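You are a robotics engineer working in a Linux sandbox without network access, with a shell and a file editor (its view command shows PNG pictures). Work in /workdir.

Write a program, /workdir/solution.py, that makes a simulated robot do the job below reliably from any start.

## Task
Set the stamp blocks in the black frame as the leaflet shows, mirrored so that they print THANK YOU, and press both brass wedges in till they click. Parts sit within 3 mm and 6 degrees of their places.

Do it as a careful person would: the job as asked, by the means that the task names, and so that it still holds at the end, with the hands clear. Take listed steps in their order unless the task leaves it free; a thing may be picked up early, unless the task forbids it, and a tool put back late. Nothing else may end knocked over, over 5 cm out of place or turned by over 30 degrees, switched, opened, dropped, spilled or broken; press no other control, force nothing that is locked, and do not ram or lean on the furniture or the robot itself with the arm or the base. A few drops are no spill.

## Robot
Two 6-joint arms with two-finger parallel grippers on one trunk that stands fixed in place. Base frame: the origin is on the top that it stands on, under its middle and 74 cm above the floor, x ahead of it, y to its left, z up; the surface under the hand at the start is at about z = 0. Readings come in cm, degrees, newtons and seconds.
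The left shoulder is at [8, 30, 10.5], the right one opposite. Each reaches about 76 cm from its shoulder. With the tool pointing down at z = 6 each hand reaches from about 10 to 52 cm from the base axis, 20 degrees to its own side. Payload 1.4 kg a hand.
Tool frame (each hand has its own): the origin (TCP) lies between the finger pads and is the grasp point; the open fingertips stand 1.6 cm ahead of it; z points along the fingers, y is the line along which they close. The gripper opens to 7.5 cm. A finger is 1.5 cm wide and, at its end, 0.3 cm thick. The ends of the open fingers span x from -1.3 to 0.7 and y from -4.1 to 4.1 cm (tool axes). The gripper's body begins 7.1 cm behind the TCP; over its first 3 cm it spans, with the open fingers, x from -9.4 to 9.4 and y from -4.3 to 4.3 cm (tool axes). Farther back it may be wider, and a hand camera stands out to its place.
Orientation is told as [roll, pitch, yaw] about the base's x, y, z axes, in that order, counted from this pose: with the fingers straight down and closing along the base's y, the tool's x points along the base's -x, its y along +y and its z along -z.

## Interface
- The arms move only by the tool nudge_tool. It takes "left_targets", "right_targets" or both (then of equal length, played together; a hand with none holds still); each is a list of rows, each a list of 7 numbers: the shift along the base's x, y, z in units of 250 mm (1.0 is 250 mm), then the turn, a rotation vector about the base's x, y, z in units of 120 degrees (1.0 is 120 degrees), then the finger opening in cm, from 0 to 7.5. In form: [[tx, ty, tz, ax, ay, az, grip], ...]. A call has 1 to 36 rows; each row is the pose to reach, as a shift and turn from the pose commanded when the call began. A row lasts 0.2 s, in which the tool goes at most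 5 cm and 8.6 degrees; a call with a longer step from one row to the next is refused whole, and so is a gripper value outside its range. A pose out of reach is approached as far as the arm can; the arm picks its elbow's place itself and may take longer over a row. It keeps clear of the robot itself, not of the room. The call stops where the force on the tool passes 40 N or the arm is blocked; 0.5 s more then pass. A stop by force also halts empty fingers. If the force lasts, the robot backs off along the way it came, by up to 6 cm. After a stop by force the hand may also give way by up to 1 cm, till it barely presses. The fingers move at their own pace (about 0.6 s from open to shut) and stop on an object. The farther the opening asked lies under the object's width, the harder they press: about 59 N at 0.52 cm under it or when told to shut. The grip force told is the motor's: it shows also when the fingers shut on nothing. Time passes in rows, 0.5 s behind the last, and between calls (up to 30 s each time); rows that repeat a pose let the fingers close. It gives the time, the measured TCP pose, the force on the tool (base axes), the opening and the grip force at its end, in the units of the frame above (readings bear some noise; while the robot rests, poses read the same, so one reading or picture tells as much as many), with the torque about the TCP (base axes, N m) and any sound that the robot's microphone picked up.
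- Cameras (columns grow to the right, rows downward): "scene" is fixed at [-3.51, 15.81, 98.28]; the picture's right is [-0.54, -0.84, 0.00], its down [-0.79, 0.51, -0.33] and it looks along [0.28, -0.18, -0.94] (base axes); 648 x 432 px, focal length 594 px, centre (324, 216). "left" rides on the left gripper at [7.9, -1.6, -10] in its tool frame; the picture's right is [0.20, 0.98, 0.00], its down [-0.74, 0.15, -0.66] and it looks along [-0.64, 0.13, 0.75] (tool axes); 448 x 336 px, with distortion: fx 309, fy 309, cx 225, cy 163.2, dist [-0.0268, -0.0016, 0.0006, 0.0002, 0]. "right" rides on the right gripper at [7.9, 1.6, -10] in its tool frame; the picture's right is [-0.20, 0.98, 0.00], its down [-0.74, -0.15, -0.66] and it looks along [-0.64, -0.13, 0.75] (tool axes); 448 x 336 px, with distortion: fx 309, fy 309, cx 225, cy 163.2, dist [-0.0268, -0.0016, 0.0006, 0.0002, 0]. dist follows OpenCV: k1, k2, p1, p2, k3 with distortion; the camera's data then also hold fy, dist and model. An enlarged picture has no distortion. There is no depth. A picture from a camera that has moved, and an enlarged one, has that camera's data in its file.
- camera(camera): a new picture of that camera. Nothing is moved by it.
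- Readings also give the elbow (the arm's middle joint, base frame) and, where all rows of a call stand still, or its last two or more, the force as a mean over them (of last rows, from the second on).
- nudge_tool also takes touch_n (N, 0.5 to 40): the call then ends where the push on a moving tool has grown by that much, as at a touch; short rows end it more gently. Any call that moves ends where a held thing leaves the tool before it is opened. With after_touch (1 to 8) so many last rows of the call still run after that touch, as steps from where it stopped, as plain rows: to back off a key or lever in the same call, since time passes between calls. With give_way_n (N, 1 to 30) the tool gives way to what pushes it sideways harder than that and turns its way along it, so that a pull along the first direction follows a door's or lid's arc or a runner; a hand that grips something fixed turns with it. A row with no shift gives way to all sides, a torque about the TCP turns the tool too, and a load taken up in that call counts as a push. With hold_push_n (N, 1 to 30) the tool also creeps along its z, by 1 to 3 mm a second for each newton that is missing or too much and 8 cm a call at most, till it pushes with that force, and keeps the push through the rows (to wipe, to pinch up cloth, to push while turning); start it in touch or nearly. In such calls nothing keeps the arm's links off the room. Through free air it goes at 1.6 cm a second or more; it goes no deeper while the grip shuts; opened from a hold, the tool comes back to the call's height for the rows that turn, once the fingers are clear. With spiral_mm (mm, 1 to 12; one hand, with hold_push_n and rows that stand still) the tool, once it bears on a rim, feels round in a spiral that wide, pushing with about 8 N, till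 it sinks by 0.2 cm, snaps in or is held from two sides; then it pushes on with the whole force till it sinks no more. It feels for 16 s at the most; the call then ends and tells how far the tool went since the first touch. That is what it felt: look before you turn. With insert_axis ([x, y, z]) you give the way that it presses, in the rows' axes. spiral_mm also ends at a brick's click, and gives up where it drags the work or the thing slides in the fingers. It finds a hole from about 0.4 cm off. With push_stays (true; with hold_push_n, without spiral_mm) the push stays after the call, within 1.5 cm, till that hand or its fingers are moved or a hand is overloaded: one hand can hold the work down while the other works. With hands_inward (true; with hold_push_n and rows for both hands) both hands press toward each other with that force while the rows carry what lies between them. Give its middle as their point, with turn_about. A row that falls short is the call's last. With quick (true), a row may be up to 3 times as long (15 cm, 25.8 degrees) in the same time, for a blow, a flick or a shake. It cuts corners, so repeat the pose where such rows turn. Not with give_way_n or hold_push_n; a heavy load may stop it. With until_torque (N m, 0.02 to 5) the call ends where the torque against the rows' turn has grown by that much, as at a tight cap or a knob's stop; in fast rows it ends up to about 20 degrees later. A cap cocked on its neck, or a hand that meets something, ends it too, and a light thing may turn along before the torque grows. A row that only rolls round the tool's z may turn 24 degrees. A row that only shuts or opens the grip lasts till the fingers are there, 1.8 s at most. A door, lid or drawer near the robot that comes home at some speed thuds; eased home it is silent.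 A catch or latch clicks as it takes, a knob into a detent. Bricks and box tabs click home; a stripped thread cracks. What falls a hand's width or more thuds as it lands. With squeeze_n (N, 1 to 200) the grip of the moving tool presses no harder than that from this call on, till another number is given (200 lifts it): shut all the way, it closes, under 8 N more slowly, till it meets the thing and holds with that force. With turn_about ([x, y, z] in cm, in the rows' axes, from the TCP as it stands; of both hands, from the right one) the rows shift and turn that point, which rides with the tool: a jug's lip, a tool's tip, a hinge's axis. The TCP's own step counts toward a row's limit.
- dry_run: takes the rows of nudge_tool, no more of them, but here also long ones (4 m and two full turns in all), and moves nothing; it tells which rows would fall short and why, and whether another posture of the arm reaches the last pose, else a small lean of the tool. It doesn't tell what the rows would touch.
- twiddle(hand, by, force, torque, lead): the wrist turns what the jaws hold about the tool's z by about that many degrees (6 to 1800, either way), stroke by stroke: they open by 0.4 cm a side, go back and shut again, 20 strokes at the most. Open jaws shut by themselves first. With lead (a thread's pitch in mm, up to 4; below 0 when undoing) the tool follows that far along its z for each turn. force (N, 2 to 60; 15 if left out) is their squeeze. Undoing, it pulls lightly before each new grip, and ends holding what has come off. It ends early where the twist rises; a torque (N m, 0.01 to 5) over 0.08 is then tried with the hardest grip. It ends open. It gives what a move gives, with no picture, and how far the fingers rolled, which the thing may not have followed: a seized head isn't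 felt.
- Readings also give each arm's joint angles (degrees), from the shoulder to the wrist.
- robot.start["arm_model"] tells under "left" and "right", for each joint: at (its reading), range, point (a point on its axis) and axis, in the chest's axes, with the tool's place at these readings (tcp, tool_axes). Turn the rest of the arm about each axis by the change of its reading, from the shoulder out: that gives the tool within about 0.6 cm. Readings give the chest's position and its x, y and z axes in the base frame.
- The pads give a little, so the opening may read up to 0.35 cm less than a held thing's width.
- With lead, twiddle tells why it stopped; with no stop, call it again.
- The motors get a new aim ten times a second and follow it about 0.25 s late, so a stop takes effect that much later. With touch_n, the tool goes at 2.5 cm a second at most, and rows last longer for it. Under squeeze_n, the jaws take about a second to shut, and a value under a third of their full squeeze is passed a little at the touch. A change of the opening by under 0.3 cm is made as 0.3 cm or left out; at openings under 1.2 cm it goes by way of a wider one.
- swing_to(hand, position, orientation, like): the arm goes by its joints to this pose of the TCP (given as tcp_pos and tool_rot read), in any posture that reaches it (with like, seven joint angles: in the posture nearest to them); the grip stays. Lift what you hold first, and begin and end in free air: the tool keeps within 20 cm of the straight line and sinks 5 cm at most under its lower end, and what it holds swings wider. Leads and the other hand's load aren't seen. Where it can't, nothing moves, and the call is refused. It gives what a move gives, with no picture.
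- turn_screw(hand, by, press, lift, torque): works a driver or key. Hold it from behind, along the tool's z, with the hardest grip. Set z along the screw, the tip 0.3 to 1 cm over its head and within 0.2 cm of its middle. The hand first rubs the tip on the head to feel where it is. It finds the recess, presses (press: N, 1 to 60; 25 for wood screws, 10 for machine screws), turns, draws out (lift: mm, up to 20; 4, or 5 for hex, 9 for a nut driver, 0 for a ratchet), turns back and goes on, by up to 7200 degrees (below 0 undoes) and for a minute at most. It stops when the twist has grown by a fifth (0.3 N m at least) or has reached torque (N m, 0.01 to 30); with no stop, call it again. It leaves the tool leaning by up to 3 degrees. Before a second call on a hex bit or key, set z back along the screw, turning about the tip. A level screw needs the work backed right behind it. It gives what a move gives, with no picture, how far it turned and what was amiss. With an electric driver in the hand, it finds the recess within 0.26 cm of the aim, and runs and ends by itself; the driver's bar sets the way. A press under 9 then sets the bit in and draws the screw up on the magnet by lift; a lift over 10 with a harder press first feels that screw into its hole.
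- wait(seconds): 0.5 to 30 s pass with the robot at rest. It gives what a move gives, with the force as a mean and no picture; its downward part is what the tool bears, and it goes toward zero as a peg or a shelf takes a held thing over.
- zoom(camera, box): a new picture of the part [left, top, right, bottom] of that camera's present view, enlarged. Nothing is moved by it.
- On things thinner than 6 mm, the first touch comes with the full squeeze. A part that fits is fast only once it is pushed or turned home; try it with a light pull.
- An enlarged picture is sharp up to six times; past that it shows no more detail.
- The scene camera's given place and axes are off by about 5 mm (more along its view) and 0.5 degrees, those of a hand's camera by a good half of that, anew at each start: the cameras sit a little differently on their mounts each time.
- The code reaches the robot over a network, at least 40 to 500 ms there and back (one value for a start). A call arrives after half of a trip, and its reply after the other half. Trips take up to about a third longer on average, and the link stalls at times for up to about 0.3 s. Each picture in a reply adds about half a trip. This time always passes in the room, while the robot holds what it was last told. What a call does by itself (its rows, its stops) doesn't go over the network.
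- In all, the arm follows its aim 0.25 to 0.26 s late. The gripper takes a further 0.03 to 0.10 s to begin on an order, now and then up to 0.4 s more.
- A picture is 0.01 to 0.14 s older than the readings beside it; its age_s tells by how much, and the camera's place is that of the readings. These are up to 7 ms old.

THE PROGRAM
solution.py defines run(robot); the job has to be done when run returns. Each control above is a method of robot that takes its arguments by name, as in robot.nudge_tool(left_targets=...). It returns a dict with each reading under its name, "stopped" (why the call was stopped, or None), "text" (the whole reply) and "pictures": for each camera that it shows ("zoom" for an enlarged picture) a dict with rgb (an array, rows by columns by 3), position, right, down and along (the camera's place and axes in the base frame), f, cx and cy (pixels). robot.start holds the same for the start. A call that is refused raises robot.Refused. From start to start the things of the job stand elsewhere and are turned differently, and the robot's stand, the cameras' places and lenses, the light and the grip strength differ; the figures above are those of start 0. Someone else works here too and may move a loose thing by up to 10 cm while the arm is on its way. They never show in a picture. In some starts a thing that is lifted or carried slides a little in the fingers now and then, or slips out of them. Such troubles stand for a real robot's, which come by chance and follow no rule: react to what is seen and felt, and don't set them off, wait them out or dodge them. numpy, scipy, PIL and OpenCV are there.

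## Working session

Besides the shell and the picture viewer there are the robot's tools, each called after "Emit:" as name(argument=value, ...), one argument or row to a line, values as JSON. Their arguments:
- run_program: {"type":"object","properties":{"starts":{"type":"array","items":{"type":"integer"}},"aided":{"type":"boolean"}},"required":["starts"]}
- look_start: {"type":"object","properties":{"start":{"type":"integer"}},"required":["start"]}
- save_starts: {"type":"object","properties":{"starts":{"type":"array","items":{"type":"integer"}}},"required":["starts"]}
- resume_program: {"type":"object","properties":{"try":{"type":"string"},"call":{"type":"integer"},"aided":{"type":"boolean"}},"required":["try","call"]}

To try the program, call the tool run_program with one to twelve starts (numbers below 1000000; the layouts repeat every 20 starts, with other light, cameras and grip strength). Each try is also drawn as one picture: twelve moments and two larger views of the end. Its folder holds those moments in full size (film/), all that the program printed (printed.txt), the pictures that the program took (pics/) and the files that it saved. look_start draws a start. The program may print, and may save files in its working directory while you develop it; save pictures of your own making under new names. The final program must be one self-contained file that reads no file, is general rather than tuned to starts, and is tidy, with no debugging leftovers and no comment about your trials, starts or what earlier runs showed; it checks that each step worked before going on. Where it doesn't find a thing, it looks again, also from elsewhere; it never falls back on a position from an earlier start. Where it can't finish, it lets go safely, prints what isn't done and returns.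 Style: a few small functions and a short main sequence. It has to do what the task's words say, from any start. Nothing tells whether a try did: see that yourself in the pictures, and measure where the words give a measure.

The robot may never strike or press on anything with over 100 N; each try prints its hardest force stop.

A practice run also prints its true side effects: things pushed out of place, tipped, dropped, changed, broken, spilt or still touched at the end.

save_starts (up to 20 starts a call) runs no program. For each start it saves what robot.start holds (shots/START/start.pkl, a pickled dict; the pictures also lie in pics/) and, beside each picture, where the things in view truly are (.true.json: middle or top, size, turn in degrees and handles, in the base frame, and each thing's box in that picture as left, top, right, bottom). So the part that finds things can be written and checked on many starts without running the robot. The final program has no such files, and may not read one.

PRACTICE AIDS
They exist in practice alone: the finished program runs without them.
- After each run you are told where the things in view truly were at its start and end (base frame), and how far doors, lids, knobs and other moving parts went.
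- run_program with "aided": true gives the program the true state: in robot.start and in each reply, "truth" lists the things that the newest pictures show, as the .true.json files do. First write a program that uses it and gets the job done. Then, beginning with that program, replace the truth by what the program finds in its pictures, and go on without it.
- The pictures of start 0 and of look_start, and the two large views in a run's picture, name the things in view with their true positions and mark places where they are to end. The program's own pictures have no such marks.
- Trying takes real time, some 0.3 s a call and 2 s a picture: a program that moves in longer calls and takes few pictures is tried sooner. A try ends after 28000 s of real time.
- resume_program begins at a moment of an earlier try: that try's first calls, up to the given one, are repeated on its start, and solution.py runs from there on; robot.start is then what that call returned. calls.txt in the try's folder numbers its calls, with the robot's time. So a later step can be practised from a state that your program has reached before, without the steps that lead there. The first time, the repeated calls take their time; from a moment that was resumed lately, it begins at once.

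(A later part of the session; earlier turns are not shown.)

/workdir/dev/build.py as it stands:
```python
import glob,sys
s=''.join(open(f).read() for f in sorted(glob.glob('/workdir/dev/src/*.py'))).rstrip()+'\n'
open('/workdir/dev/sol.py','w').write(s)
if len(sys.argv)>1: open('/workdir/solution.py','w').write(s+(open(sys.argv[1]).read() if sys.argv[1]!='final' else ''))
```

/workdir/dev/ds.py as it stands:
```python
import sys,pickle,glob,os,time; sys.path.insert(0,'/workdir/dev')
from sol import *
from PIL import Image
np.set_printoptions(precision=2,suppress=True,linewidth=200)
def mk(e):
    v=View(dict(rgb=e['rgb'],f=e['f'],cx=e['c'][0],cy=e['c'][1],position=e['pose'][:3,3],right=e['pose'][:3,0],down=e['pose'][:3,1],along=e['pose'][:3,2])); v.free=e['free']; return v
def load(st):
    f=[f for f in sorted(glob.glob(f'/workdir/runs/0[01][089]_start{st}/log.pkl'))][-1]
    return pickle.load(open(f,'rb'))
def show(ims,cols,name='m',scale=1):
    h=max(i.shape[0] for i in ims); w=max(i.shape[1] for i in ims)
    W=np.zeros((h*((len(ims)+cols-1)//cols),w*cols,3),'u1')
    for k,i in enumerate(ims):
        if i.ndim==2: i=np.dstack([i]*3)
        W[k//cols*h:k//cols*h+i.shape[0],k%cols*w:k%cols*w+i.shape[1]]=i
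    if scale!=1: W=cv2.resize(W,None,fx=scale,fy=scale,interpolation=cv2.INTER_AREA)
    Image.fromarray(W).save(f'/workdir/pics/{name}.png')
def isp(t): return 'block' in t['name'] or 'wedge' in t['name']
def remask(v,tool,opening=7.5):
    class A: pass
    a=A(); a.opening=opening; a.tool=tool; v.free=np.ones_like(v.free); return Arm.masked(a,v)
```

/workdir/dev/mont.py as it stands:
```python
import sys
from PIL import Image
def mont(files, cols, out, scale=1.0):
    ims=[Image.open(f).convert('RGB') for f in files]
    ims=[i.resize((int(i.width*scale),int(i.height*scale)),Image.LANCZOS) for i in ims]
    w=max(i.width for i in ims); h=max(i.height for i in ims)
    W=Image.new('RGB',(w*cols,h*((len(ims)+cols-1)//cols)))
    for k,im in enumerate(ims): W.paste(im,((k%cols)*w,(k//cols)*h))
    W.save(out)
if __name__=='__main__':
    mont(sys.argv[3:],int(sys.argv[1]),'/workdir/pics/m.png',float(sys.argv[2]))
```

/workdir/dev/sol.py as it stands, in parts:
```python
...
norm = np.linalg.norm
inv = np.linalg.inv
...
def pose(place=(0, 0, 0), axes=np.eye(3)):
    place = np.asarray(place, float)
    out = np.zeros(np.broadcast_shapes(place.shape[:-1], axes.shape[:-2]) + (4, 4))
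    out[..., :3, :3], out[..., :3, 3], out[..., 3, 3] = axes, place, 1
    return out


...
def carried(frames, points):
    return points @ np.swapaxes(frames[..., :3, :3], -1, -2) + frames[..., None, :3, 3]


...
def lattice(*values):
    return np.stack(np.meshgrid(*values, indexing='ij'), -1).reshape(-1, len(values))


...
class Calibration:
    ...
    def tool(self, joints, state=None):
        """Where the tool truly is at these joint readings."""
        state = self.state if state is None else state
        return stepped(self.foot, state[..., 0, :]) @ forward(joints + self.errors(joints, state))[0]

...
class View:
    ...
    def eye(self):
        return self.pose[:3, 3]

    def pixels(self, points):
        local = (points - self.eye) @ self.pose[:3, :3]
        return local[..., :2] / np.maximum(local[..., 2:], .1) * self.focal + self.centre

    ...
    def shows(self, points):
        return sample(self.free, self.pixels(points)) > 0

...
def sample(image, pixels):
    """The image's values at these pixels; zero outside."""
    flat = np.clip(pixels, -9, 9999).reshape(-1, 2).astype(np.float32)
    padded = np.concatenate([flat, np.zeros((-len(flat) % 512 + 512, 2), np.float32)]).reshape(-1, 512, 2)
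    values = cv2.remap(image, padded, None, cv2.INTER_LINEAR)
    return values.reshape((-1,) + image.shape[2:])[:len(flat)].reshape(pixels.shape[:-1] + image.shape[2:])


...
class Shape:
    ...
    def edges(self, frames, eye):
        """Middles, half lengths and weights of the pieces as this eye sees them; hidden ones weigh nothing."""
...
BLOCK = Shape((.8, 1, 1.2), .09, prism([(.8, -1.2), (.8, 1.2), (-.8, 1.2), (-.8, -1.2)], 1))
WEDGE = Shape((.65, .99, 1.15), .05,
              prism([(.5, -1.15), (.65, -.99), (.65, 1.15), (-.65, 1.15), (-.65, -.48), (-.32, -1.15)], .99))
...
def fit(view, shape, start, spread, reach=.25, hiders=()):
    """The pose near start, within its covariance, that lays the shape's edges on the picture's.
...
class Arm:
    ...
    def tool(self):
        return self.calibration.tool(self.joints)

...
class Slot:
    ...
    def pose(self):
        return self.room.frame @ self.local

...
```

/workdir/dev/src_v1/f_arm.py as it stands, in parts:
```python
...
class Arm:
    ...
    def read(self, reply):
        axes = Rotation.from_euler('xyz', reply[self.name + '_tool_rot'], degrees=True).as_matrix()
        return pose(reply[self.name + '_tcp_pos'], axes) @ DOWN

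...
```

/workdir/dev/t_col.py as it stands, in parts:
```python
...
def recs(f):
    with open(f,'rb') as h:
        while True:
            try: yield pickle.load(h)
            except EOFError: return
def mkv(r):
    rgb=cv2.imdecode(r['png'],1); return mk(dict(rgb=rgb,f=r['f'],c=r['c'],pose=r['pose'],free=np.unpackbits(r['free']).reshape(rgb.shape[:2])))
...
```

```bash
cd /workdir; grep -hE "check " runs/015_start*/dbg.txt | sed 's/up\[.*TRUE/TRUE/' | tr -s ' ' | cut -c9-150 | awk '{print}' | sed 's/ *\[[0-9. -]*\] TRUE/ TRUE/' | grep -vE "err \[ ?-?0\.[01]?[0-9]? +-?0\.[01]?[0-9]? +-?0\.0?[0-9]? ?\]" ; ls runs/015_start5 | grep -v "^d0" 
```

```text
 check sup 0.51 sh 0.61 miss 0.16 [-0.03 -0.01 0.09 0.31 0.49 1.09] wedge TRUE err [ 0.05 0.21 -0.15] yaw -90/-88.0 tilt 0/0
 check sup 0.65 sh 0.60 miss 0.21 [-0.01 0.04 0.08 -0.31 0.57 1.76] wedge TRUE err [-0.02 0.03 -0.15] yaw -90/-89.0 tilt 0/
 check sup 0.65 sh 0.56 miss 0.16 [-0.03 -0.04 0.09 -0.07 0.39 1.17] wedge TRUE err [ 0.03 0.06 -0.15] yaw -90/-90.0 tilt
9 check sup -0.05 sh 0.64 miss 0.08 [-0.01 0.05 -0. -0.53 -0.13 0.01] wedge TRUE err [-0.01 0.13 -0.15] yaw -90/-91.0 til
 check sup 0.23 sh 0.62 miss 0.17 [-0.07 -0.05 0.03 0.04 1.11 0.84] T TRUE err [0.06 0.63 0. ] yaw -90/-90.0 tilt 0/0
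 check sup 0.07 sh 0.60 miss 0.02 [ 0.01 0.01 -0. -0.01 -0.05 0.04] H TRUE err [ 0.01 -0.25 0. ] yaw -90/-90.0 tilt 0/0
 check sup 0.67 sh 0.63 miss 0.14 [-0.1 0.02 0.09 -0.07 0.39 0.26] wedge TRUE err [ 0.04 0.01 -0.15] yaw -90/-90.0 tilt 0/0
calls.txt
dbg.txt
film
film.png
pics
printed.txt
solution.py
views.pkl
```

```bash
cd /workdir; cat dev/t_col.py | head -30; cat dev/src/b_kin.py | sed -n 1,118p; sed -n 60,171p dev/src/c_view.py | grep -n "def " 
```

```text
from ds import *
def recs(f):
    with open(f,'rb') as h:
        while True:
            try: yield pickle.load(h)
            except EOFError: return
def mkv(r):
    rgb=cv2.imdecode(r['png'],1); return mk(dict(rgb=rgb,f=r['f'],c=r['c'],pose=r['pose'],free=np.unpackbits(r['free']).reshape(rgb.shape[:2])))
if __name__=='__main__':
  out={0:[],1:[]}
  def add(v,P,w):
    pts=P+lattice(*[np.linspace(-.45,.45,5)]*3); pts=pts[v.shows(pts)]
    if len(pts)<100: return
    r,g,b=sample(v.shade,v.pixels(pts)).T
    out[w].append([np.mean(g-b>.58)*1.2+.4*np.mean(g>5.55)]+[np.mean(2*g-r-b>t) for t in (.15,.2,.25,.3)]+[np.mean(g-b-.5*(r-g)>t) for t in (.3,.35,.4)]+[np.median(r),np.median(g),np.median(b)])
  for st in range(20):
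    D=load(st)
    for e in D['log']:
        for z in e['zooms']:
            t=D['truth'][z['i']]; add(mk(z),carried(D['W'],np.array([t['centre']],float))[0],int('wedge' in t['name']))
  for f in glob.glob('/workdir/runs/012_*/views.pkl'):
    for r in recs(f):
        if r['kind']=='find':
            T=[t for t in r['truth'] if isp(t)]
            if not T: continue
            P=carried(r['W'],np.array([t['centre'] for t in T],float)); i=norm(P-r['place'],axis=1).argmin()
            if norm(P[i]-r['place'])<1.5: add(mkv(r),P[i],int('wedge' in T[i]['name']))
  for w in (0,1): print(w,len(out[w])); print(np.percentile(out[w],[0,1,3,10,50,90,97,99,100],axis=0))
# ---------------------------------------------------------------- the arms' build

DOWN = turn(Y, 180)
SHOULDER = np.array([2.0, 0, 10.5])
UPPER_ARM, FOREARM, FOREARM_BEND, WRIST = 26.4, 25.22, 13.76, 7.4
TCP = np.array([4.39, 0, 16.63])
LOWEST = np.array([-140, -88, 22, -88, -88, -118])
HIGHEST = np.array([140, 118, 175, 88, 88, 118])


def forward(joints):
    """Tool pose and the poses of the six joints, seen from the arm's foot."""
    swing, shoulder, elbow, wrist, roll, spin = np.moveaxis(joints, -1, 0)
    links = [turn(Z, swing)]
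    for offset, axis, angle in ((SHOULDER, Y, shoulder), (UPPER_ARM * Z, Y, elbow - FOREARM_BEND),
                                (FOREARM * Z, Y, wrist + FOREARM_BEND - 180), (-WRIST * Z, X, roll), (0 * Z, Z, spin)):
        links.append(links[-1] @ pose(offset) @ turn(axis, angle))
    return links[-1] @ DOWN @ pose(TCP), np.stack(links, -3)


def backward(tool):
    """Joint angles for tool poses seen from the arm's foot; not a number where it is too far."""
    centre = tool[..., :3, 3] - tool[..., :3, :3] @ TCP
    swing = np.degrees(np.arctan2(centre[..., 1], centre[..., 0]))
    axes = turn(Z, -swing) @ tool @ DOWN
    pitch = np.arctan2(axes[..., 0, 2], axes[..., 2, 2])
    out = norm(centre[..., :2], axis=-1) + WRIST * np.sin(pitch) - SHOULDER[0]
    up = centre[..., 2] + WRIST * np.cos(pitch) - SHOULDER[2]
    cosine = (out ** 2 + up ** 2 - UPPER_ARM ** 2 - FOREARM ** 2) / (2 * UPPER_ARM * FOREARM)
    bend = np.arccos(np.where(np.abs(cosine) < 1, cosine, np.nan))
    shoulder = np.arctan2(out, up) - np.arctan2(FOREARM * np.sin(bend), UPPER_ARM + FOREARM * np.cos(bend))
    shoulder, elbow = np.degrees(shoulder), np.degrees(bend) + FOREARM_BEND
    roll = np.degrees(np.arcsin(np.clip(-axes[..., 1, 2], -1, 1)))
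    spin = np.degrees(np.arctan2(axes[..., 1, 0], axes[..., 1, 1]))
    return np.stack([swing, shoulder, elbow, np.degrees(pitch) + 180 - shoulder - elbow, roll, spin], -1)


def joint_room(joints):
    """Degrees left to the nearest end of a joint's range."""
    return np.nan_to_num(np.minimum(joints - LOWEST, HIGHEST - joints).min(-1), nan=-90)


class Calibration:
    """A Kalman filter for what parts an arm's readings from the truth.

    Its state has six numbers each for: the foot's pose, the camera's mount, and per joint the
    offset, the sag under the hand's weight, the play taken up by that weight, the play taken up
    by the last move, and a rest that is forgotten as the joint moves on.
    """
    MEAN = np.array([[0, 0, -.3, 0, -.8, 0], [0] * 6, [0] * 6, [0, .012, .006, .03, .035, 0],
                     [0, 0, 0, .05, .07, .04], [-.1, -.02, 0, 0, -.04, -.03], [0] * 6])
    SPREAD = np.array([[1.5, 1.5, .4, .5, .5, 1], [.25] * 6, [.8, .5, .6, 2.5, 2.5, 3.5], [0, .008, .008, .01, .012, 0],
                       [0, 0, 0, .06, .06, .1], [.05, .04, .04, .04, .05, .08], [.07, .05, .07, .1, .1, .15]])

    def __init__(self, foot, mount):
        self.foot, self.mount = foot, mount
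        self.state = self.MEAN.copy()
        self.covariance = np.diag(self.SPREAD.ravel() ** 2)
        self.joints, self.heading = np.zeros(6), np.zeros(6)

    def heading_for(self, joints):
        return np.clip(self.heading + (joints - self.joints) / .4, -1, 1)

    def moved(self, joints):
        keep = np.ones((7, 6))
        keep[6] = np.exp(-np.abs(joints - self.joints) / 25 - norm(joints - self.joints) / 100)
        self.state *= keep
        self.covariance = self.covariance * np.outer(keep, keep) + np.diag(((1 - keep ** 2) * self.SPREAD ** 2).ravel())
        self.joints, self.heading = joints, self.heading_for(joints)

    def errors(self, joints, state):
        tool, links = forward(joints)
        weight = carried(tool, np.array([[-3.8, 0, -11]]))
        axes = (links[..., :3, :3] @ np.array([Z, Y, Y, Y, X, Z])[..., None])[..., 0]
        lever = -np.cross(axes, weight - links[..., :3, 3])[..., 2]
        terms = np.stack(np.broadcast_arrays(1.0, lever, np.tanh(lever / .2), self.heading_for(joints), 1.0), -2)
        return (state[..., 2:, :] * terms).sum(-2)

    def tool(self, joints, state=None):
        """Where the tool truly is at these joint readings."""
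        state = self.state if state is None else state
        return stepped(self.foot, state[..., 0, :]) @ forward(joints + self.errors(joints, state))[0]

    def camera(self, joints, state=None):
        state = self.state if state is None else state
        return self.tool(joints, state) @ stepped(self.mount, state[..., 1, :])

    def joints_for(self, tool, rough=False):
        """The joint readings at which the tool truly has these poses."""
        joints = backward(inv(stepped(self.foot, self.state[0])) @ tool)
        near = joints - self.state[2]
        return near if rough else joints - self.errors(np.nan_to_num(near), self.state)

    def slopes(self, state):
        camera = self.camera(self.joints, state)
        nudged = self.camera(self.joints, state + 1e-4 * np.eye(42).reshape(42, 7, 6))
        return camera, between(camera, nudged).T / 1e-4

    def doubt(self):
        """Covariance of the camera's pose."""
        slopes = self.slopes(self.state)[1]
        return slopes @ self.covariance @ slopes.T

    def learn(self, seen, noise):
        """Takes in a measured camera pose, unless it is too far from the expected one."""
        state = self.state
        for _ in range(3):
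            camera, slopes = self.slopes(state)
            surprise = between(camera, seen) + slopes @ (state - self.state).ravel()
            weights = inv(slopes @ self.covariance @ slopes.T + noise)
            gain = self.covariance @ slopes.T @ weights
            state = self.state + (gain @ surprise).reshape(7, 6)
        if surprise @ weights @ surprise > 80:
            return False
        self.state, self.covariance = state, self.covariance - gain @ slopes @ self.covariance
        return True


12:def find_mat(view):
23:def grid_marks(view):
38:def square_up(camera, planes, weights):
52:def fit_grid(camera, rays, across, weights):
78:def locate_camera(view, mat, doubt):
```

```bash
cd /workdir/dev; python3 build.py >/dev/null; cat > t_load.py <<'E'
from t_col import *
rows=[]
for f in sorted(glob.glob('/workdir/runs/015_*/views.pkl')):
    st=int(f.split('start')[1].split('/')[0]); log=open(f.replace('views.pkl','dbg.txt')).read().splitlines()
    taken=[(int(l.split()[0]),l.split()[3]) for l in log if ' taken ' in l]; last=None
    for r in recs(f):
        if r['kind']!='load': continue
        tk=[t for t in taken if t[0]<r['call']][-1]; first=tk!=last; last=tk
        T=[t for t in r['truth'] if isp(t)]
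        if not T: continue
        P=carried(r['W'],np.array([t['centre'] for t in T],float)); F=r['tool']@r['hold']; i=norm(P-F[:3,3],axis=1).argmin()
        c=P[i]-(0 if r['wedge'] else .1*F[:3,2])
        rows.append(dict(st=st,call=r['call'],arm=tk[1],first=first,wedge=r['wedge'],d=(c-F[:3,3])@r['tool'][:3,:3],tilt=T[i]['tilt'],etilt=np.degrees(np.arccos(F[2,2].clip(-1,1))),r=r,c=c))
pickle.dump(rows,open('loads.pkl','wb'))
for st in sorted({r['st'] for r in rows}):
  for arm in ('left','right'):
    R=[r for r in rows if r['st']==st and r['arm']==arm and r['first']]
    if R:
        D=np.array([r['d'] for r in R]); m=np.median(D,0)
        print(st,arm[0],len(R),'median',m,'mad',np.median(abs(D-m),0),' out:',*[(r['call'],'w' if r['wedge'] else 'b',r['d'],r['tilt'],round(r['etilt'])) for r in R if norm(r['d']-m)>.2 or abs(r['tilt']-r['etilt'])>2.5])
E
OMP_NUM_THREADS=1 python3 t_load.py
```

```text
0 l 5 median [ 0.1  -0.08  0.04] mad [0.12 0.05 0.02]  out: (194, 'w', array([ 0.35, -0.13,  0.07]), 90, 90)
0 r 3 median [ 0.04 -0.07  0.  ] mad [0.09 0.   0.  ]  out:
1 l 8 median [ 0.01 -0.08 -0.02] mad [0.05 0.01 0.02]  out: (202, 'b', array([ 0.3 , -0.07,  0.04]), 0, 0) (328, 'w', array([ 0.  , -0.08,  0.41]), 1, 1)
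1 r 3 median [-0.05 -0.2  -0.11] mad [0.06 0.02 0.04]  out: (350, 'w', array([-0.05, -0.2 ,  0.13]), 1, 1)
3 l 7 median [-0.06  0.15 -0.07] mad [0.1  0.04 0.07]  out:
3 r 4 median [-0.03  0.19 -0.04] mad [0.03 0.01 0.05]  out: (191, 'b', array([ 0.06,  0.28, -0.08]), 3, 0)
4 l 3 median [-0.01 -0.01 -0.02] mad [0.   0.02 0.02]  out: (566, 'w', array([-0.01,  0.  , -0.13]), 87, 90)
4 r 16 median [-0.03  0.05 -0.02] mad [0.05 0.02 0.03]  out: (589, 'w', array([-0.23,  0.01, -0.11]), 0, 0)
5 l 6 median [0.01 0.06 0.  ] mad [0.05 0.01 0.04]  out: (303, 'w', array([-0.07,  0.05,  0.08]), 93, 90)
5 r 8 median [ 0.01 -0.01 -0.03] mad [0.04 0.02 0.04]  out:
6 l 7 median [-0.17  0.13 -0.01] mad [0.05 0.03 0.01]  out:
6 r 7 median [ 0.09  0.16 -0.07] mad [0.06 0.02 0.08]  out: (317, 'w', array([-0.11,  0.16, -0.27]), 89, 89) (347, 'w', array([-0.16,  0.17, -0.07]), 2, 1)
7 l 6 median [ 0.14  0.05 -0.02] mad [0.07 0.03 0.05]  out: (149, 'b', array([ 0.5 ,  0.06, -0.54]), 0, 0)
7 r 4 median [ 0.02  0.02 -0.  ] mad [0.04 0.01 0.05]  out:
8 l 3 median [ 0.   -0.06 -0.06] mad [0.08 0.02 0.03]  out:
8 r 4 median [-0.04 -0.08 -0.02] mad [0.06 0.01 0.04]  out:
9 l 2 median [-0.02  0.14 -0.03] mad [0.19 0.04 0.01]  out:
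9 r 8 median [ 0.12  0.04 -0.01] mad [0.05 0.01 0.02]  out:
10 l 3 median [-0.04 -0.11 -0.02] mad [0.04 0.   0.03]  out: (311, 'w', array([-0.07, -0.08, -0.05]), 87, 90)
10 r 10 median [-0.04  0.   -0.06] mad [0.1  0.01 0.05]  out: (120, 'b', array([-0.15, -0.01, -0.29]), 1, 0) (142, 'b', array([ 0.13,  0.01, -0.21]), 0, 0) (341, 'w', array([ 0.06, -0.02,  0.02]), 3, 0)
11 l 2 median [ 0.14 -0.08 -0.05] mad [0.06 0.01 0.01]  out: (266, 'w', array([ 0.07, -0.09, -0.06]), 93, 90)
11 r 8 median [-0.   -0.13 -0.01] mad [0.09 0.03 0.02]  out:
12 l 4 median [-0.04  0.13 -0.12] mad [0.05 0.01 0.01]  out:
12 r 2 median [ 0.06  0.08 -0.04] mad [0.04 0.   0.02]  out:
```

```bash
cd /workdir; f(){ awk -v a=$2 -v b=$3 '$1>=a && $1<=b' runs/015_start$1/dbg.txt | sed 's/see_load \[[^]]*\]/see_load/' | tr -s ' ' | cut -c1-170; }; f 7 136 150 | grep -E "measure|grip|reach|taken"; echo; f 6 340 445 | grep -E "insert|see_load|TROUBLE| 2[5-7] *$" | cut -c1-120; ls runs/015_start6/film; python3 dev/mont.py 4 .75 runs/015_start6/d03[4-9]*_load.jpg runs/015_start6/d04*_load.jpg runs/015_start7/d014[3-5]_m.jpg runs/015_start7/d0149_load.jpg
```

```text
 138 250 measure known m 2.20 sh 1.00 H [21.64 18.73 1.2 ] up[ 0. -0. 1.] ev[8.88 5.86 0. 0. ] err [-0.01 -0.27 -0.6 ] yaw 156/156.0 tilt 0/0
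 138 250 grip left lean -0 pad [-0. 0. 0.6] axis 0 [-52. -12. 137. 53. -0. -57.]
 142 256 reach 2 [-0.03 -0.05 0.06 -0.13 -0.15 -0.04]
 144 260 taken left opening 1.5
 147 266 measure known m 2.90 sh 1.00 wedge? [25.63 21.83 1.25] up[ 1. -0. 0.] ev[2.88 2.18 2.38 1.76] err [-0.02 0.03 -0.05] yaw -83/-145.0 tilt 90/90
 148 266 measure new m 0.35 sh 1.00 [45.82 17.52 1.4 ] err [ 2.12 -4.38 -0.5 ] yaw -178/-1.0 tilt 90/90

 343 706 insert right lean 53
 347 716 see_load change [-0.03 0.06 -0.09 -0.09 -4.13 0.05] err [ 0.11 -0.09 -0.09] yaw -90/-90.0 tilt 4/2
 353 732 at [-0.08 0.18 0.86 0.25 1.1 -0.17] F [ 3.2 -2.4 4. ] 27 
 353 732 TROUBLE in insert the part did not go into the channel
 353 732 insert right lean 49
 357 736 see_load change [-0.03 0.08 0.04 -0.02 -0.9 0.09] err [ 0.01 -0.06 -0.08] yaw -90/-90.0 tilt 1/3
 360 748 at [-0.21 0.04 0.89 0.26 1.33 0.12] F [ 2.5 -4. 3.5] 26 
 360 748 TROUBLE in insert the part did not go into the channel
 364 752 see_load change [-0.15 0.02 0.09 0.11 4.85 0.03] err [ 0.01 0.11 -0.01] yaw -91/-91.0 tilt 5/4
 380 779 insert right lean 30
 383 781 see_load change [ 0.01 0.15 0.04 -0.11 2.68 0.07] err [-0. 0.16 -0.09] yaw -90/-90.0 tilt 3/0
 389 797 at [-0.13 -0.01 0.91 0.39 1.11 -0.09] F [ 1.4 -2.6 3.8] 27 
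 389 797 TROUBLE in insert the part did not go into the channel
 389 797 insert right lean 33
 393 801 see_load change [ 0.03 0.03 -0.06 0.03 0.67 -0.03] err [-0.03 0.12 -0.07] yaw -90/-90.0 tilt 1/2
 397 814 at [-0.19 -0. 0.93 0.02 0.9 -0.09] F [ 2.1 -2.1 5.9] 26 
 397 814 TROUBLE in insert the part did not go into the channel
 401 821 see_load change [ 0.04 0.02 -0.11 0.13 0.81 -0.1 ] err [ 0.02 -0. -0.01] yaw -150/-150.0 tilt 1/1
 418 860 insert left lean 0
 421 865 see_load change [-0.06 -0. -0.13 0.02 4.27 -0.01] err [-0.16 0.12 0.05] yaw -90/-91.0 tilt 4/0
 424 877 at [ 0.13 0.15 1.02 0.89 -0.99 -0.04] F [-2.6 -1.9 4. ] 26 
 424 877 TROUBLE in insert the part did not go into the channel
 424 877 insert left lean 4
 428 881 see_load change [-0.08 0. 0.01 -0.06 -2.37 0.08] err [-0.17 0.04 0.1 ] yaw -90/-90.0 tilt 2/4
 433 891 TROUBLE in reach something holds the hand up
 433 891 insert left lean 2
 437 895 see_load change [-0.03 0. 0.03 -0.04 -0.36 0.05] err [-0.15 -0. 0.04] yaw -90/-91.0 tilt 0/2
 443 911 at [-0.11 0.19 1.54 1.28 -1.05 -0.01] F [-2.6 -1.3 5.8] 27 
 443 911 TROUBLE in insert the part did not go into the channel
 443 911 TROUBLE in keep_trying the wedge could not be set
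00_0s.png
01_35s.png
02_71s.png
03_108s.png
04_156s.png
05_232s.png
06_287s.png
07_400s.png
08_551s.png
09_691s.png
10_814s.png
11_940s.pngTraceback (most recent call last):
  File "/workdir/dev/mont.py", line 11, in <module>
    mont(sys.argv[3:],int(sys.argv[1]),'/workdir/pics/m.png',float(sys.argv[2]))
    ~~~~^^^^^^^^^^^^^^^^^^^^^^^^^^^^^^^^^^^^^^^^^^^^^^^^^^^^^^^^^^^^^^^^^^^^^^^^
  File "/workdir/dev/mont.py", line 4, in mont
    ims=[Image.open(f).convert('RGB') for f in files]
         ~~~~~~~~~~^^^
    fp = builtins.open(filename, "rb")
FileNotFoundError: [Errno 2] No such file or directory: 'runs/015_start7/d014[3-5]_m.jpg'
```

View /workdir/pics/m.png

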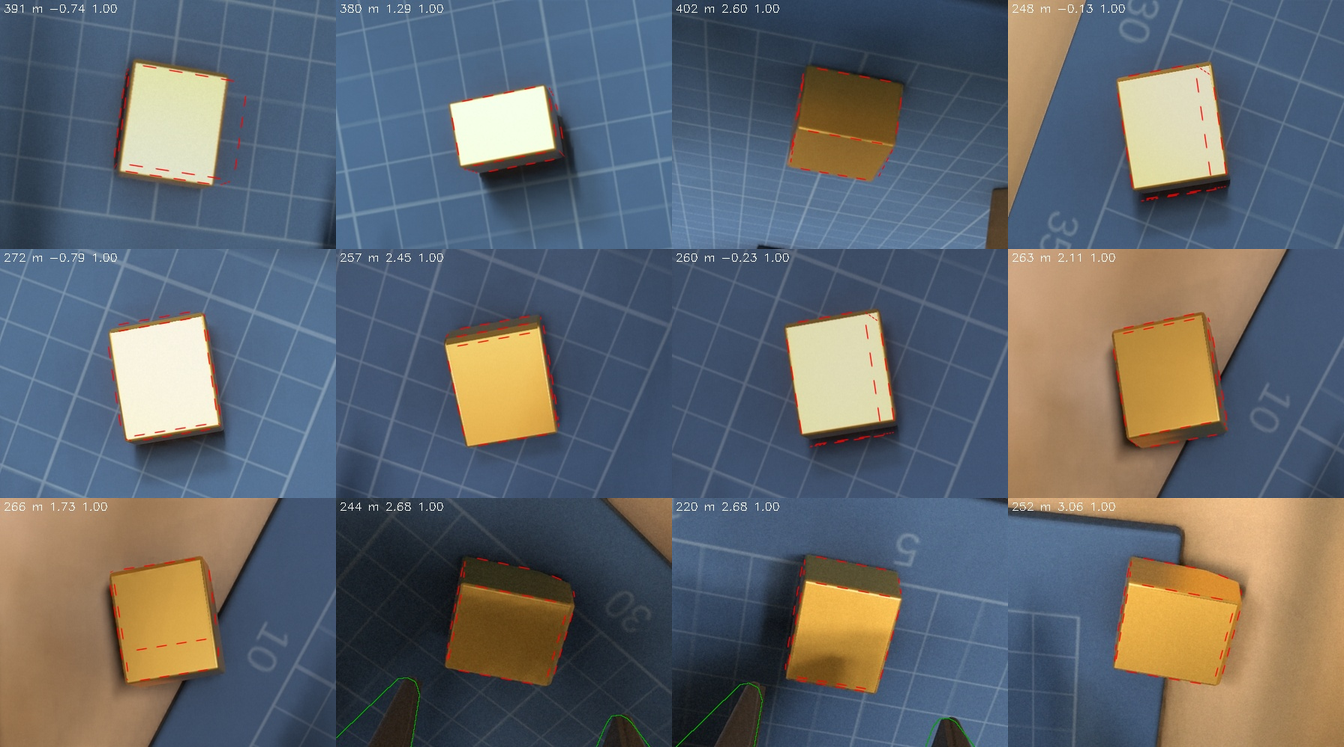

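```bash
cd /workdir; python3 dev/mont.py 4 .75 runs/015_start6/d03[4-9]*_load.jpg runs/015_start6/d04*_load.jpg runs/015_start7/d0138_m.jpg runs/015_start7/d0149_load.jpg
```

```text
(no output)
```

View /workdir/pics/m.png

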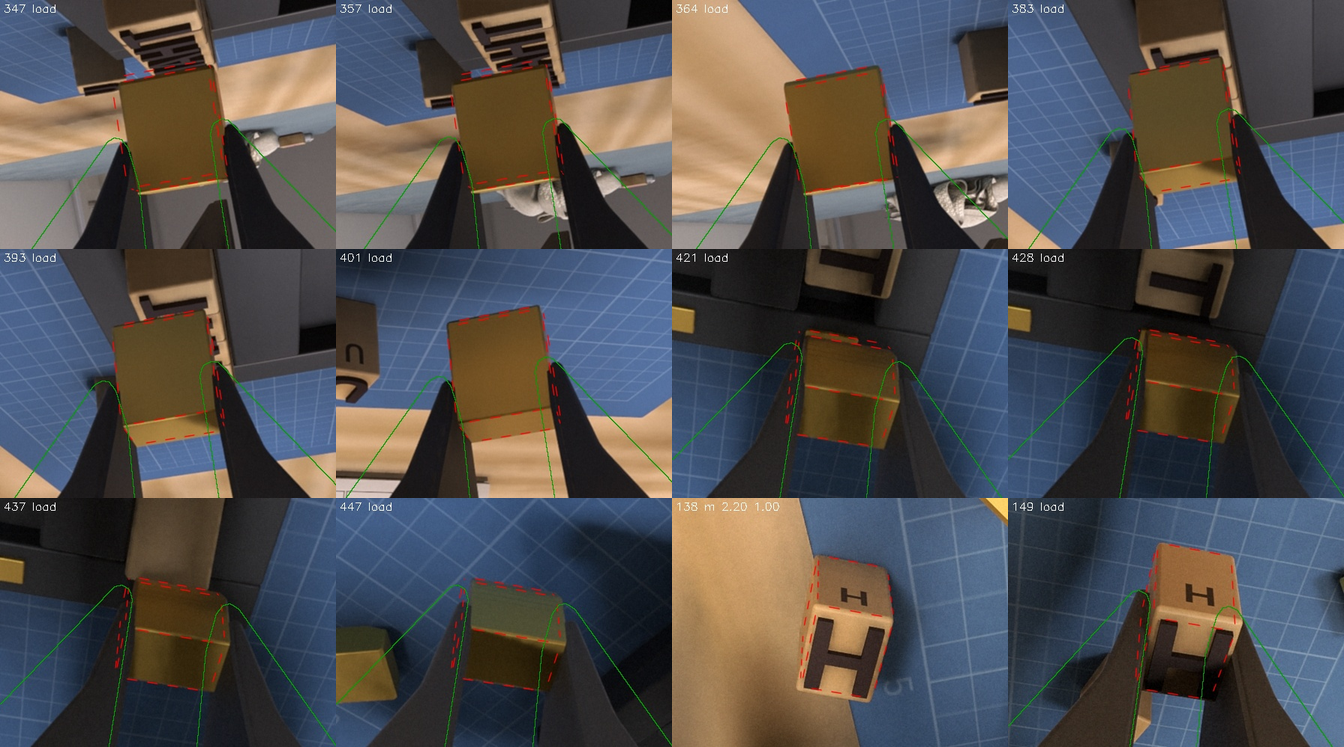

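```bash
cd /workdir/dev; cat ds.py | head -30; cat > t_load2.py <<'E'
from t_col import *
rows=[r for r in pickle.load(open('loads.pkl','rb')) if r['first']]
def variant(R,pitch,xz,ys,starts,reach,keepmask=False,pen=.1):
    r=R['r']; v=R.setdefault('v',None) or mkv(r); R['v']=v; tool=r['tool']; shape=WEDGE if r['wedge'] else BLOCK
    v.free[:]=1
    side=np.sign(carried(inv(tool),v.eye[None])[0,1])
    axes=np.kron(np.eye(2),tool[:3,:3]); spread=axes@np.diag([xz,ys,xz,1,pitch,1])**2@axes.T
    best=None
    for s in starts:
        T=tool@pose(s)
        hid=[(T@pose([-2,side*(r['opening']/2+.7),-2.5])@pose(-s*[1,0,1]),(2.7,.6,4.1))]
        f,sup,sh=fit(v,shape,T@r['hold'],spread,reach,hid)
        sc=sup-pen*norm(s*[1,0,1])
        if best is None or sc>best[0]: best=(sc,f,sup,sh)
    f=best[1]; R['f']=f
    ang=np.degrees(np.arccos(f[2,2].clip(-1,1)))
    return np.r_[(f[:3,3]-R['c'])@tool[:3,:3],abs(ang-R['tilt']),best[2],best[3]]
if __name__=='__main__':
  S1=lattice([0],[-.15,0,.15],[0,.4]); S2=lattice([-.25,0,.25],[-.15,0,.15],[0,.4]); S0=lattice([0],[-.15,0,.15],[0])
  print('prior',np.sqrt((np.array([r['d'] for r in rows])**2).mean(0)))
  for name,a in dict(a=(1,.15,.15,S0,.25),b=(1,.15,.15,S1,.25),c=(.3,.15,.15,S1,.25),d=(.3,.05,.15,S1,.25),e=(1,.15,.15,S2,.15),f=(.3,.15,.15,S2,.15)).items():
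    E=np.array([variant(R,*a) for R in rows]); w=np.array([R['wedge'] for R in rows])
    for k in (0,1): e=E[w==k]; print(name,'wedge' if k else 'block',len(e),'mean',e[:,:4].mean(0),'rms',np.sqrt((e[:,:4]**2).mean(0)),'max',abs(e[:,:4]).max(0),'sup',np.percentile(e[:,4],[0,5,50]))
E
OMP_NUM_THREADS=1 python3 t_load2.py
```

```text
import sys,pickle,glob,os,time; sys.path.insert(0,'/workdir/dev')
from sol import *
from PIL import Image
np.set_printoptions(precision=2,suppress=True,linewidth=200)
def mk(e):
    v=View(dict(rgb=e['rgb'],f=e['f'],cx=e['c'][0],cy=e['c'][1],position=e['pose'][:3,3],right=e['pose'][:3,0],down=e['pose'][:3,1],along=e['pose'][:3,2])); v.free=e['free']; return v
def load(st):
    f=[f for f in sorted(glob.glob(f'/workdir/runs/0[01][089]_start{st}/log.pkl'))][-1]
    return pickle.load(open(f,'rb'))
def show(ims,cols,name='m',scale=1):
    h=max(i.shape[0] for i in ims); w=max(i.shape[1] for i in ims)
    W=np.zeros((h*((len(ims)+cols-1)//cols),w*cols,3),'u1')
    for k,i in enumerate(ims):
        if i.ndim==2: i=np.dstack([i]*3)
        W[k//cols*h:k//cols*h+i.shape[0],k%cols*w:k%cols*w+i.shape[1]]=i
    if scale!=1: W=cv2.resize(W,None,fx=scale,fy=scale,interpolation=cv2.INTER_AREA)
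    Image.fromarray(W).save(f'/workdir/pics/{name}.png')
def isp(t): return 'block' in t['name'] or 'wedge' in t['name']
def remask(v,tool,opening=7.5):
    class A: pass
    a=A(); a.opening=opening; a.tool=tool; v.free=np.ones_like(v.free); return Arm.masked(a,v)
prior [0.12 0.1  0.1 ]
a block 96 mean [-0.03  0.01 -0.01  0.48] rms [0.09 0.04 0.09 0.62] max [0.46 0.16 0.53 2.88] sup [0.01 0.25 0.93]
a wedge 37 mean [-0.01  0.02  0.01  0.78] rms [0.08 0.06 0.11 1.18] max [0.17 0.13 0.33 3.46] sup [0.12 0.45 1.16]
b block 96 mean [-0.03  0.01  0.03  0.48] rms [0.09 0.04 0.16 0.62] max [0.46 0.16 0.57 2.88] sup [0.18 0.26 0.93]
b wedge 37 mean [-0.02  0.02  0.04  0.79] rms [0.09 0.06 0.16 1.18] max [0.27 0.13 0.58 3.46] sup [0.18 0.57 1.16]
c block 96 mean [-0.03  0.01  0.03  0.48] rms [0.09 0.04 0.16 0.63] max [0.34 0.14 0.59 2.93] sup [0.17 0.3  0.9 ]
c wedge 37 mean [-0.02  0.02  0.04  0.81] rms [0.09 0.06 0.17 1.19] max [0.28 0.13 0.58 3.45] sup [0.19 0.47 1.14]
d block 96 mean [-0.01  0.01  0.05  0.49] rms [0.11 0.04 0.14 0.63] max [0.48 0.15 0.55 2.97] sup [-0.12  0.14  0.79]
d wedge 37 mean [-0.03  0.02  0.06  0.83] rms [0.11 0.05 0.14 1.2 ] max [0.31 0.13 0.52 3.46] sup [0.11 0.43 1.04]
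e block 96 mean [-0.04  0.01  0.04  0.48] rms [0.1  0.04 0.16 0.62] max [0.3  0.12 0.57 2.9 ] sup [0.28 0.47 0.95]
e wedge 37 mean [-0.05  0.02  0.04  0.8 ] rms [0.1  0.05 0.12 1.19] max [0.33 0.12 0.44 3.46] sup [0.62 0.76 1.18]
f block 96 mean [-0.04  0.01  0.05  0.48] rms [0.11 0.04 0.17 0.62] max [0.34 0.12 0.57 2.9 ] sup [0.3  0.42 0.9 ]
f wedge 37 mean [-0.04  0.02  0.03  0.81] rms [0.1  0.05 0.12 1.19] max [0.33 0.12 0.44 3.42] sup [0.59 0.67 1.14]
```

```bash
cd /workdir/dev; cat > t_load3.py <<'E'
from t_load2 import *
def draw(v,shape,T,col,im):
    p,h,w=shape.edges(T,v.eye)
    for a,b in zip(v.pixels((p-h*.5)[w>0]),v.pixels((p+h*.5)[w>0])): cv2.line(im,tuple(int(x) for x in a*16),tuple(int(x) for x in b*16),col,1,cv2.LINE_AA,4)
S1=lattice([0],[-.15,0,.15],[0,.4])
E=np.array([variant(R,1,.15,.15,S1,.25) for R in rows]); ims=[]
for i in np.argsort(-norm(E[:,:3],axis=1))[:12]:
    R=rows[i]; v=R['v']; im=v.rgb.copy(); sh=WEDGE if R['wedge'] else BLOCK
    draw(v,sh,R['f'],(255,0,0),im); draw(v,sh,pose(R['c'],R['f'][:3,:3]),(0,255,0),im)
    cv2.putText(im,'%d %d %s'%(R['st'],R['call'],E[i,[0,1,2,4]]),(4,16),0,.5,(255,255,255),1); ims.append(im[:,50:400])
show(ims,4)
E
OMP_NUM_THREADS=1 python3 t_load3.py
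```

```text
(no output)
```

View /workdir/pics/m.png

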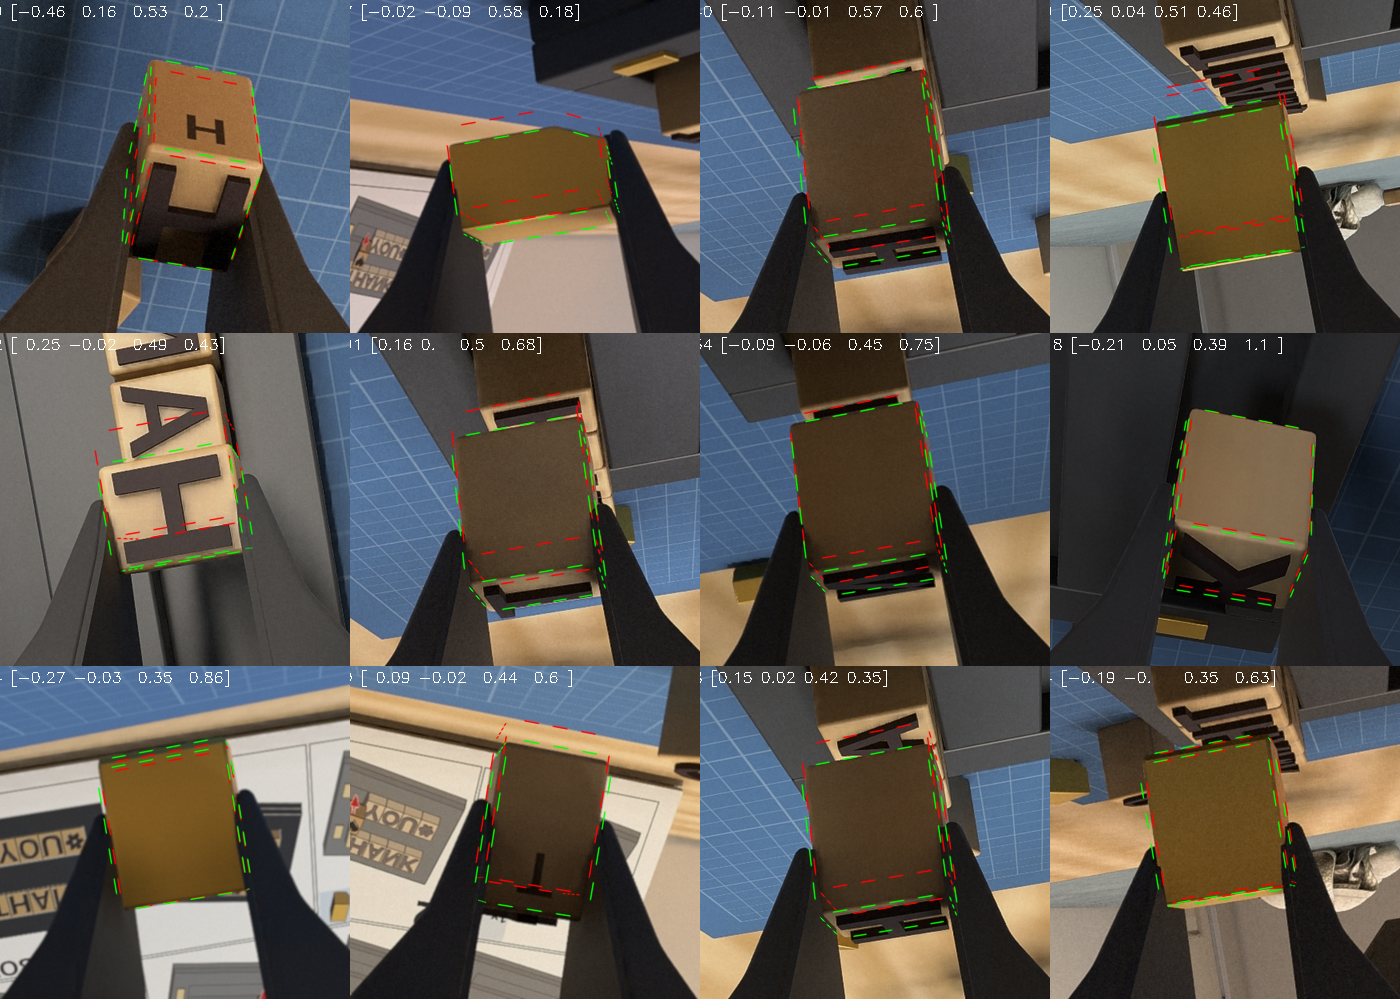

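```bash
cd /workdir/dev; cat > t_load2.py <<'E'
from t_col import *
rows=[r for r in pickle.load(open('loads.pkl','rb')) if r['first']]
def variant(R,pitch,xz,ys,starts,reach,pen=.1,fake=np.zeros(3)):
    r=R['r']; v=R.setdefault('v',None) or mkv(r); R['v']=v; tool=r['tool']; shape=WEDGE if r['wedge'] else BLOCK
    v.free[:]=1
    side=np.sign(carried(inv(tool),v.eye[None])[0,1])
    axes=np.kron(np.eye(2),tool[:3,:3]); spread=axes@np.diag([xz,ys,xz,1,pitch,1])**2@axes.T
    best=None
    for s in starts:
        T=tool@pose(s+fake)
        hid=[(T@pose([-2,side*1.9,-2.5]),(2.7,1.1,4.1))] if r['opening']>1.7 else [(T@pose([-2,side*1.7,-2.5]),(2.7,1.1,4.1))]
        f,sup,sh=fit(v,shape,T@r['hold'],spread,reach,hid)
        sc=sup-pen*norm(s*[1,0,1])
        if best is None or sc>best[0]: best=(sc,f,sup,sh)
    f=best[1]; R['f']=f
    ang=np.degrees(np.arccos(f[2,2].clip(-1,1)))
    return np.r_[(f[:3,3]-R['c'])@tool[:3,:3],abs(ang-R['tilt']),best[2],best[3]]
if __name__=='__main__':
  S1=lattice([0],[-.15,0,.15],[0,.4]); S2=lattice([-.25,0,.25],[-.15,0,.15],[0,.4]); S0=lattice([0],[-.15,0,.15],[0]); S3=lattice([0],[-.15,0,.15],[-.3,0,.3,.6])
  for name,a in dict(a=(1,.15,.15,S0,.25),b=(1,.15,.15,S1,.25),c=(1,.15,.15,S3,.15,.3),d=(1,.15,.15,S3,.15,.6),e=(1,.15,.15,S3,.15,.6,-.4*Z),f=(1,.15,.15,S3,.15,.3,-.4*Z)).items():
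    E=np.array([variant(R,*a) for R in rows]); w=np.array([R['wedge'] for R in rows])
    for k in (0,1): e=E[w==k]; print(name,'wedge' if k else 'block',len(e),'mean',e[:,:3].mean(0),'rms',np.sqrt((e[:,:3]**2).mean(0)),'max',abs(e[:,:3]).max(0),'n>.25',(norm(e[:,:3],axis=1)>.25).sum(),'sup',np.percentile(e[:,4],[0,5,50]))
E
OMP_NUM_THREADS=1 python3 t_load2.py
```

```text
a block 96 mean [-0.03  0.01 -0.02] rms [0.07 0.05 0.1 ] max [0.34 0.14 0.59] n>.25 2 sup [-0.02  0.36  0.94]
a wedge 37 mean [-0.01  0.02 -0.01] rms [0.07 0.06 0.09] max [0.16 0.14 0.32] n>.25 1 sup [0.14 0.4  1.14]
b block 96 mean [-0.02  0.01  0.01] rms [0.08 0.05 0.16] max [0.34 0.14 0.59] n>.25 9 sup [0.17 0.38 0.94]
b wedge 37 mean [-0.01  0.02  0.03] rms [0.09 0.05 0.15] max [0.26 0.14 0.52] n>.25 3 sup [0.46 0.58 1.14]
c block 96 mean [-0.    0.01 -0.02] rms [0.09 0.05 0.23] max [0.58 0.2  1.08] n>.25 17 sup [0.25 0.4  0.96]
c wedge 37 mean [-0.01  0.02 -0.03] rms [0.1  0.07 0.13] max [0.25 0.16 0.33] n>.25 6 sup [0.53 0.67 1.16]
d block 96 mean [-0.01  0.02 -0.04] rms [0.09 0.05 0.15] max [0.47 0.15 0.84] n>.25 12 sup [0.1  0.35 0.95]
d wedge 37 mean [-0.    0.02 -0.03] rms [0.08 0.06 0.1 ] max [0.23 0.16 0.23] n>.25 3 sup [0.35 0.64 1.16]
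e block 96 mean [ 0.07  0.03 -0.19] rms [0.11 0.07 0.24] max [0.41 0.17 0.47] n>.25 50 sup [0.15 0.39 0.93]
e wedge 37 mean [ 0.07  0.02 -0.15] rms [0.13 0.09 0.23] max [0.24 0.21 0.66] n>.25 17 sup [0.12 0.6  1.11]
f block 96 mean [ 0.06  0.02 -0.17] rms [0.11 0.07 0.24] max [0.42 0.17 0.75] n>.25 45 sup [0.15 0.39 0.96]
f wedge 37 mean [ 0.05  0.03 -0.11] rms [0.11 0.08 0.18] max [0.24 0.21 0.42] n>.25 11 sup [0.37 0.6  1.11]
```

```bash
cd /workdir/dev; cat > t_gl.py <<'E'
from t_col import *
F=[]
for f in sorted(glob.glob('/workdir/runs/015_*/views.pkl')):
    st=int(f.split('start')[1].split('/')[0])
    for r in recs(f):
        if r['kind']=='find':
            T=[t for t in r['truth'] if isp(t)]
            r['st']=st; r['t']=None
            if T:
                P=carried(r['W'],np.array([t['centre'] for t in T],float)); i=norm(P-r['place'],axis=1).argmin()
                if norm(P[i]-r['place'])<1.6: r['t']=T[i]; r['c3']=P[i]
            del r['truth']; F.append(r)
pickle.dump(F,open('finds.pkl','wb')); print(len(F),sum(r['t'] is None for r in F))
out={0:[],1:[]}
for r in F:
    if r['t'] is None: continue
    v=mkv(r); pts=r['c3']+lattice(*[np.linspace(-.45,.45,5)]*3); pts=pts[v.shows(pts)]
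    if len(pts)<100: continue
    R,G,B=sample(v.shade,v.pixels(pts)).T
    out[int('wedge' in r['t']['name'])].append([np.mean(2*G-R-B>.3),np.median(R-B),np.median(R-G),np.median(G),np.mean((G>5.3)&(R-G<.1)),np.mean((G>5.2)&(R-G<.12)),r['st'],r['call']])
for w in (0,1): print(w,len(out[w])); print(np.percentile(out[w],[0,1,10,50,90,99,100],axis=0)[:,:6])
o=np.array(out[1]); print(o[o[:,0]<.6])
E
OMP_NUM_THREADS=1 python3 t_gl.py
```

```text
642 144
0 321
[[0.   0.19 0.05 3.08 0.   0.  ]
 [0.   0.28 0.11 3.69 0.   0.  ]
 [0.   0.37 0.15 3.95 0.   0.  ]
 [0.   0.51 0.2  4.47 0.   0.  ]
 [0.   0.64 0.27 5.01 0.   0.  ]
 [0.01 0.84 0.33 5.25 0.11 0.33]
 [0.04 0.86 0.36 5.53 1.   1.  ]]
1 164
[[ 0.    0.06 -0.04  4.02  0.    0.  ]
 [ 0.    0.11 -0.02  4.03  0.    0.  ]
 [ 0.88  0.39  0.01  4.33  0.    0.  ]
 [ 1.    0.97  0.23  4.96  0.    0.  ]
 [ 1.    1.12  0.3   5.46  1.    1.  ]
 [ 1.    1.36  0.37  5.58  1.    1.  ]
 [ 1.    1.44  0.38  5.58  1.    1.  ]]
[[  0.07   0.26  -0.     5.34   1.     1.    10.   324.  ]
 [  0.05   0.27  -0.     5.46   1.     1.    10.   332.  ]
 [  0.     0.11  -0.     5.55   1.     1.     4.   579.  ]
 [  0.03   0.22  -0.     5.41   0.96   0.96   4.   641.  ]
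 [  0.     0.17  -0.01   5.54   1.     1.     5.   283.  ]
 [  0.     0.15  -0.01   5.5    1.     1.     5.   314.  ]
 [  0.47   0.28  -0.01   5.46   1.     1.     5.   328.  ]
 [  0.     0.06  -0.04   5.58   1.     1.     5.   380.  ]
 [  0.     0.15  -0.01   5.47   1.     1.     5.   391.  ]
 [  0.     0.19   0.02   5.44   1.     1.     7.   248.  ]
 [  0.     0.1    0.02   5.54   1.     1.     7.   272.  ]
 [  0.     0.18   0.02   5.52   1.     1.     7.   284.  ]
 [  0.     0.22   0.02   5.49   1.     1.     7.   313.  ]
 [  0.     0.21   0.02   5.52   1.     1.     7.   325.  ]
 [  0.     0.2    0.01   5.44   1.     1.     8.   260.  ]]
```

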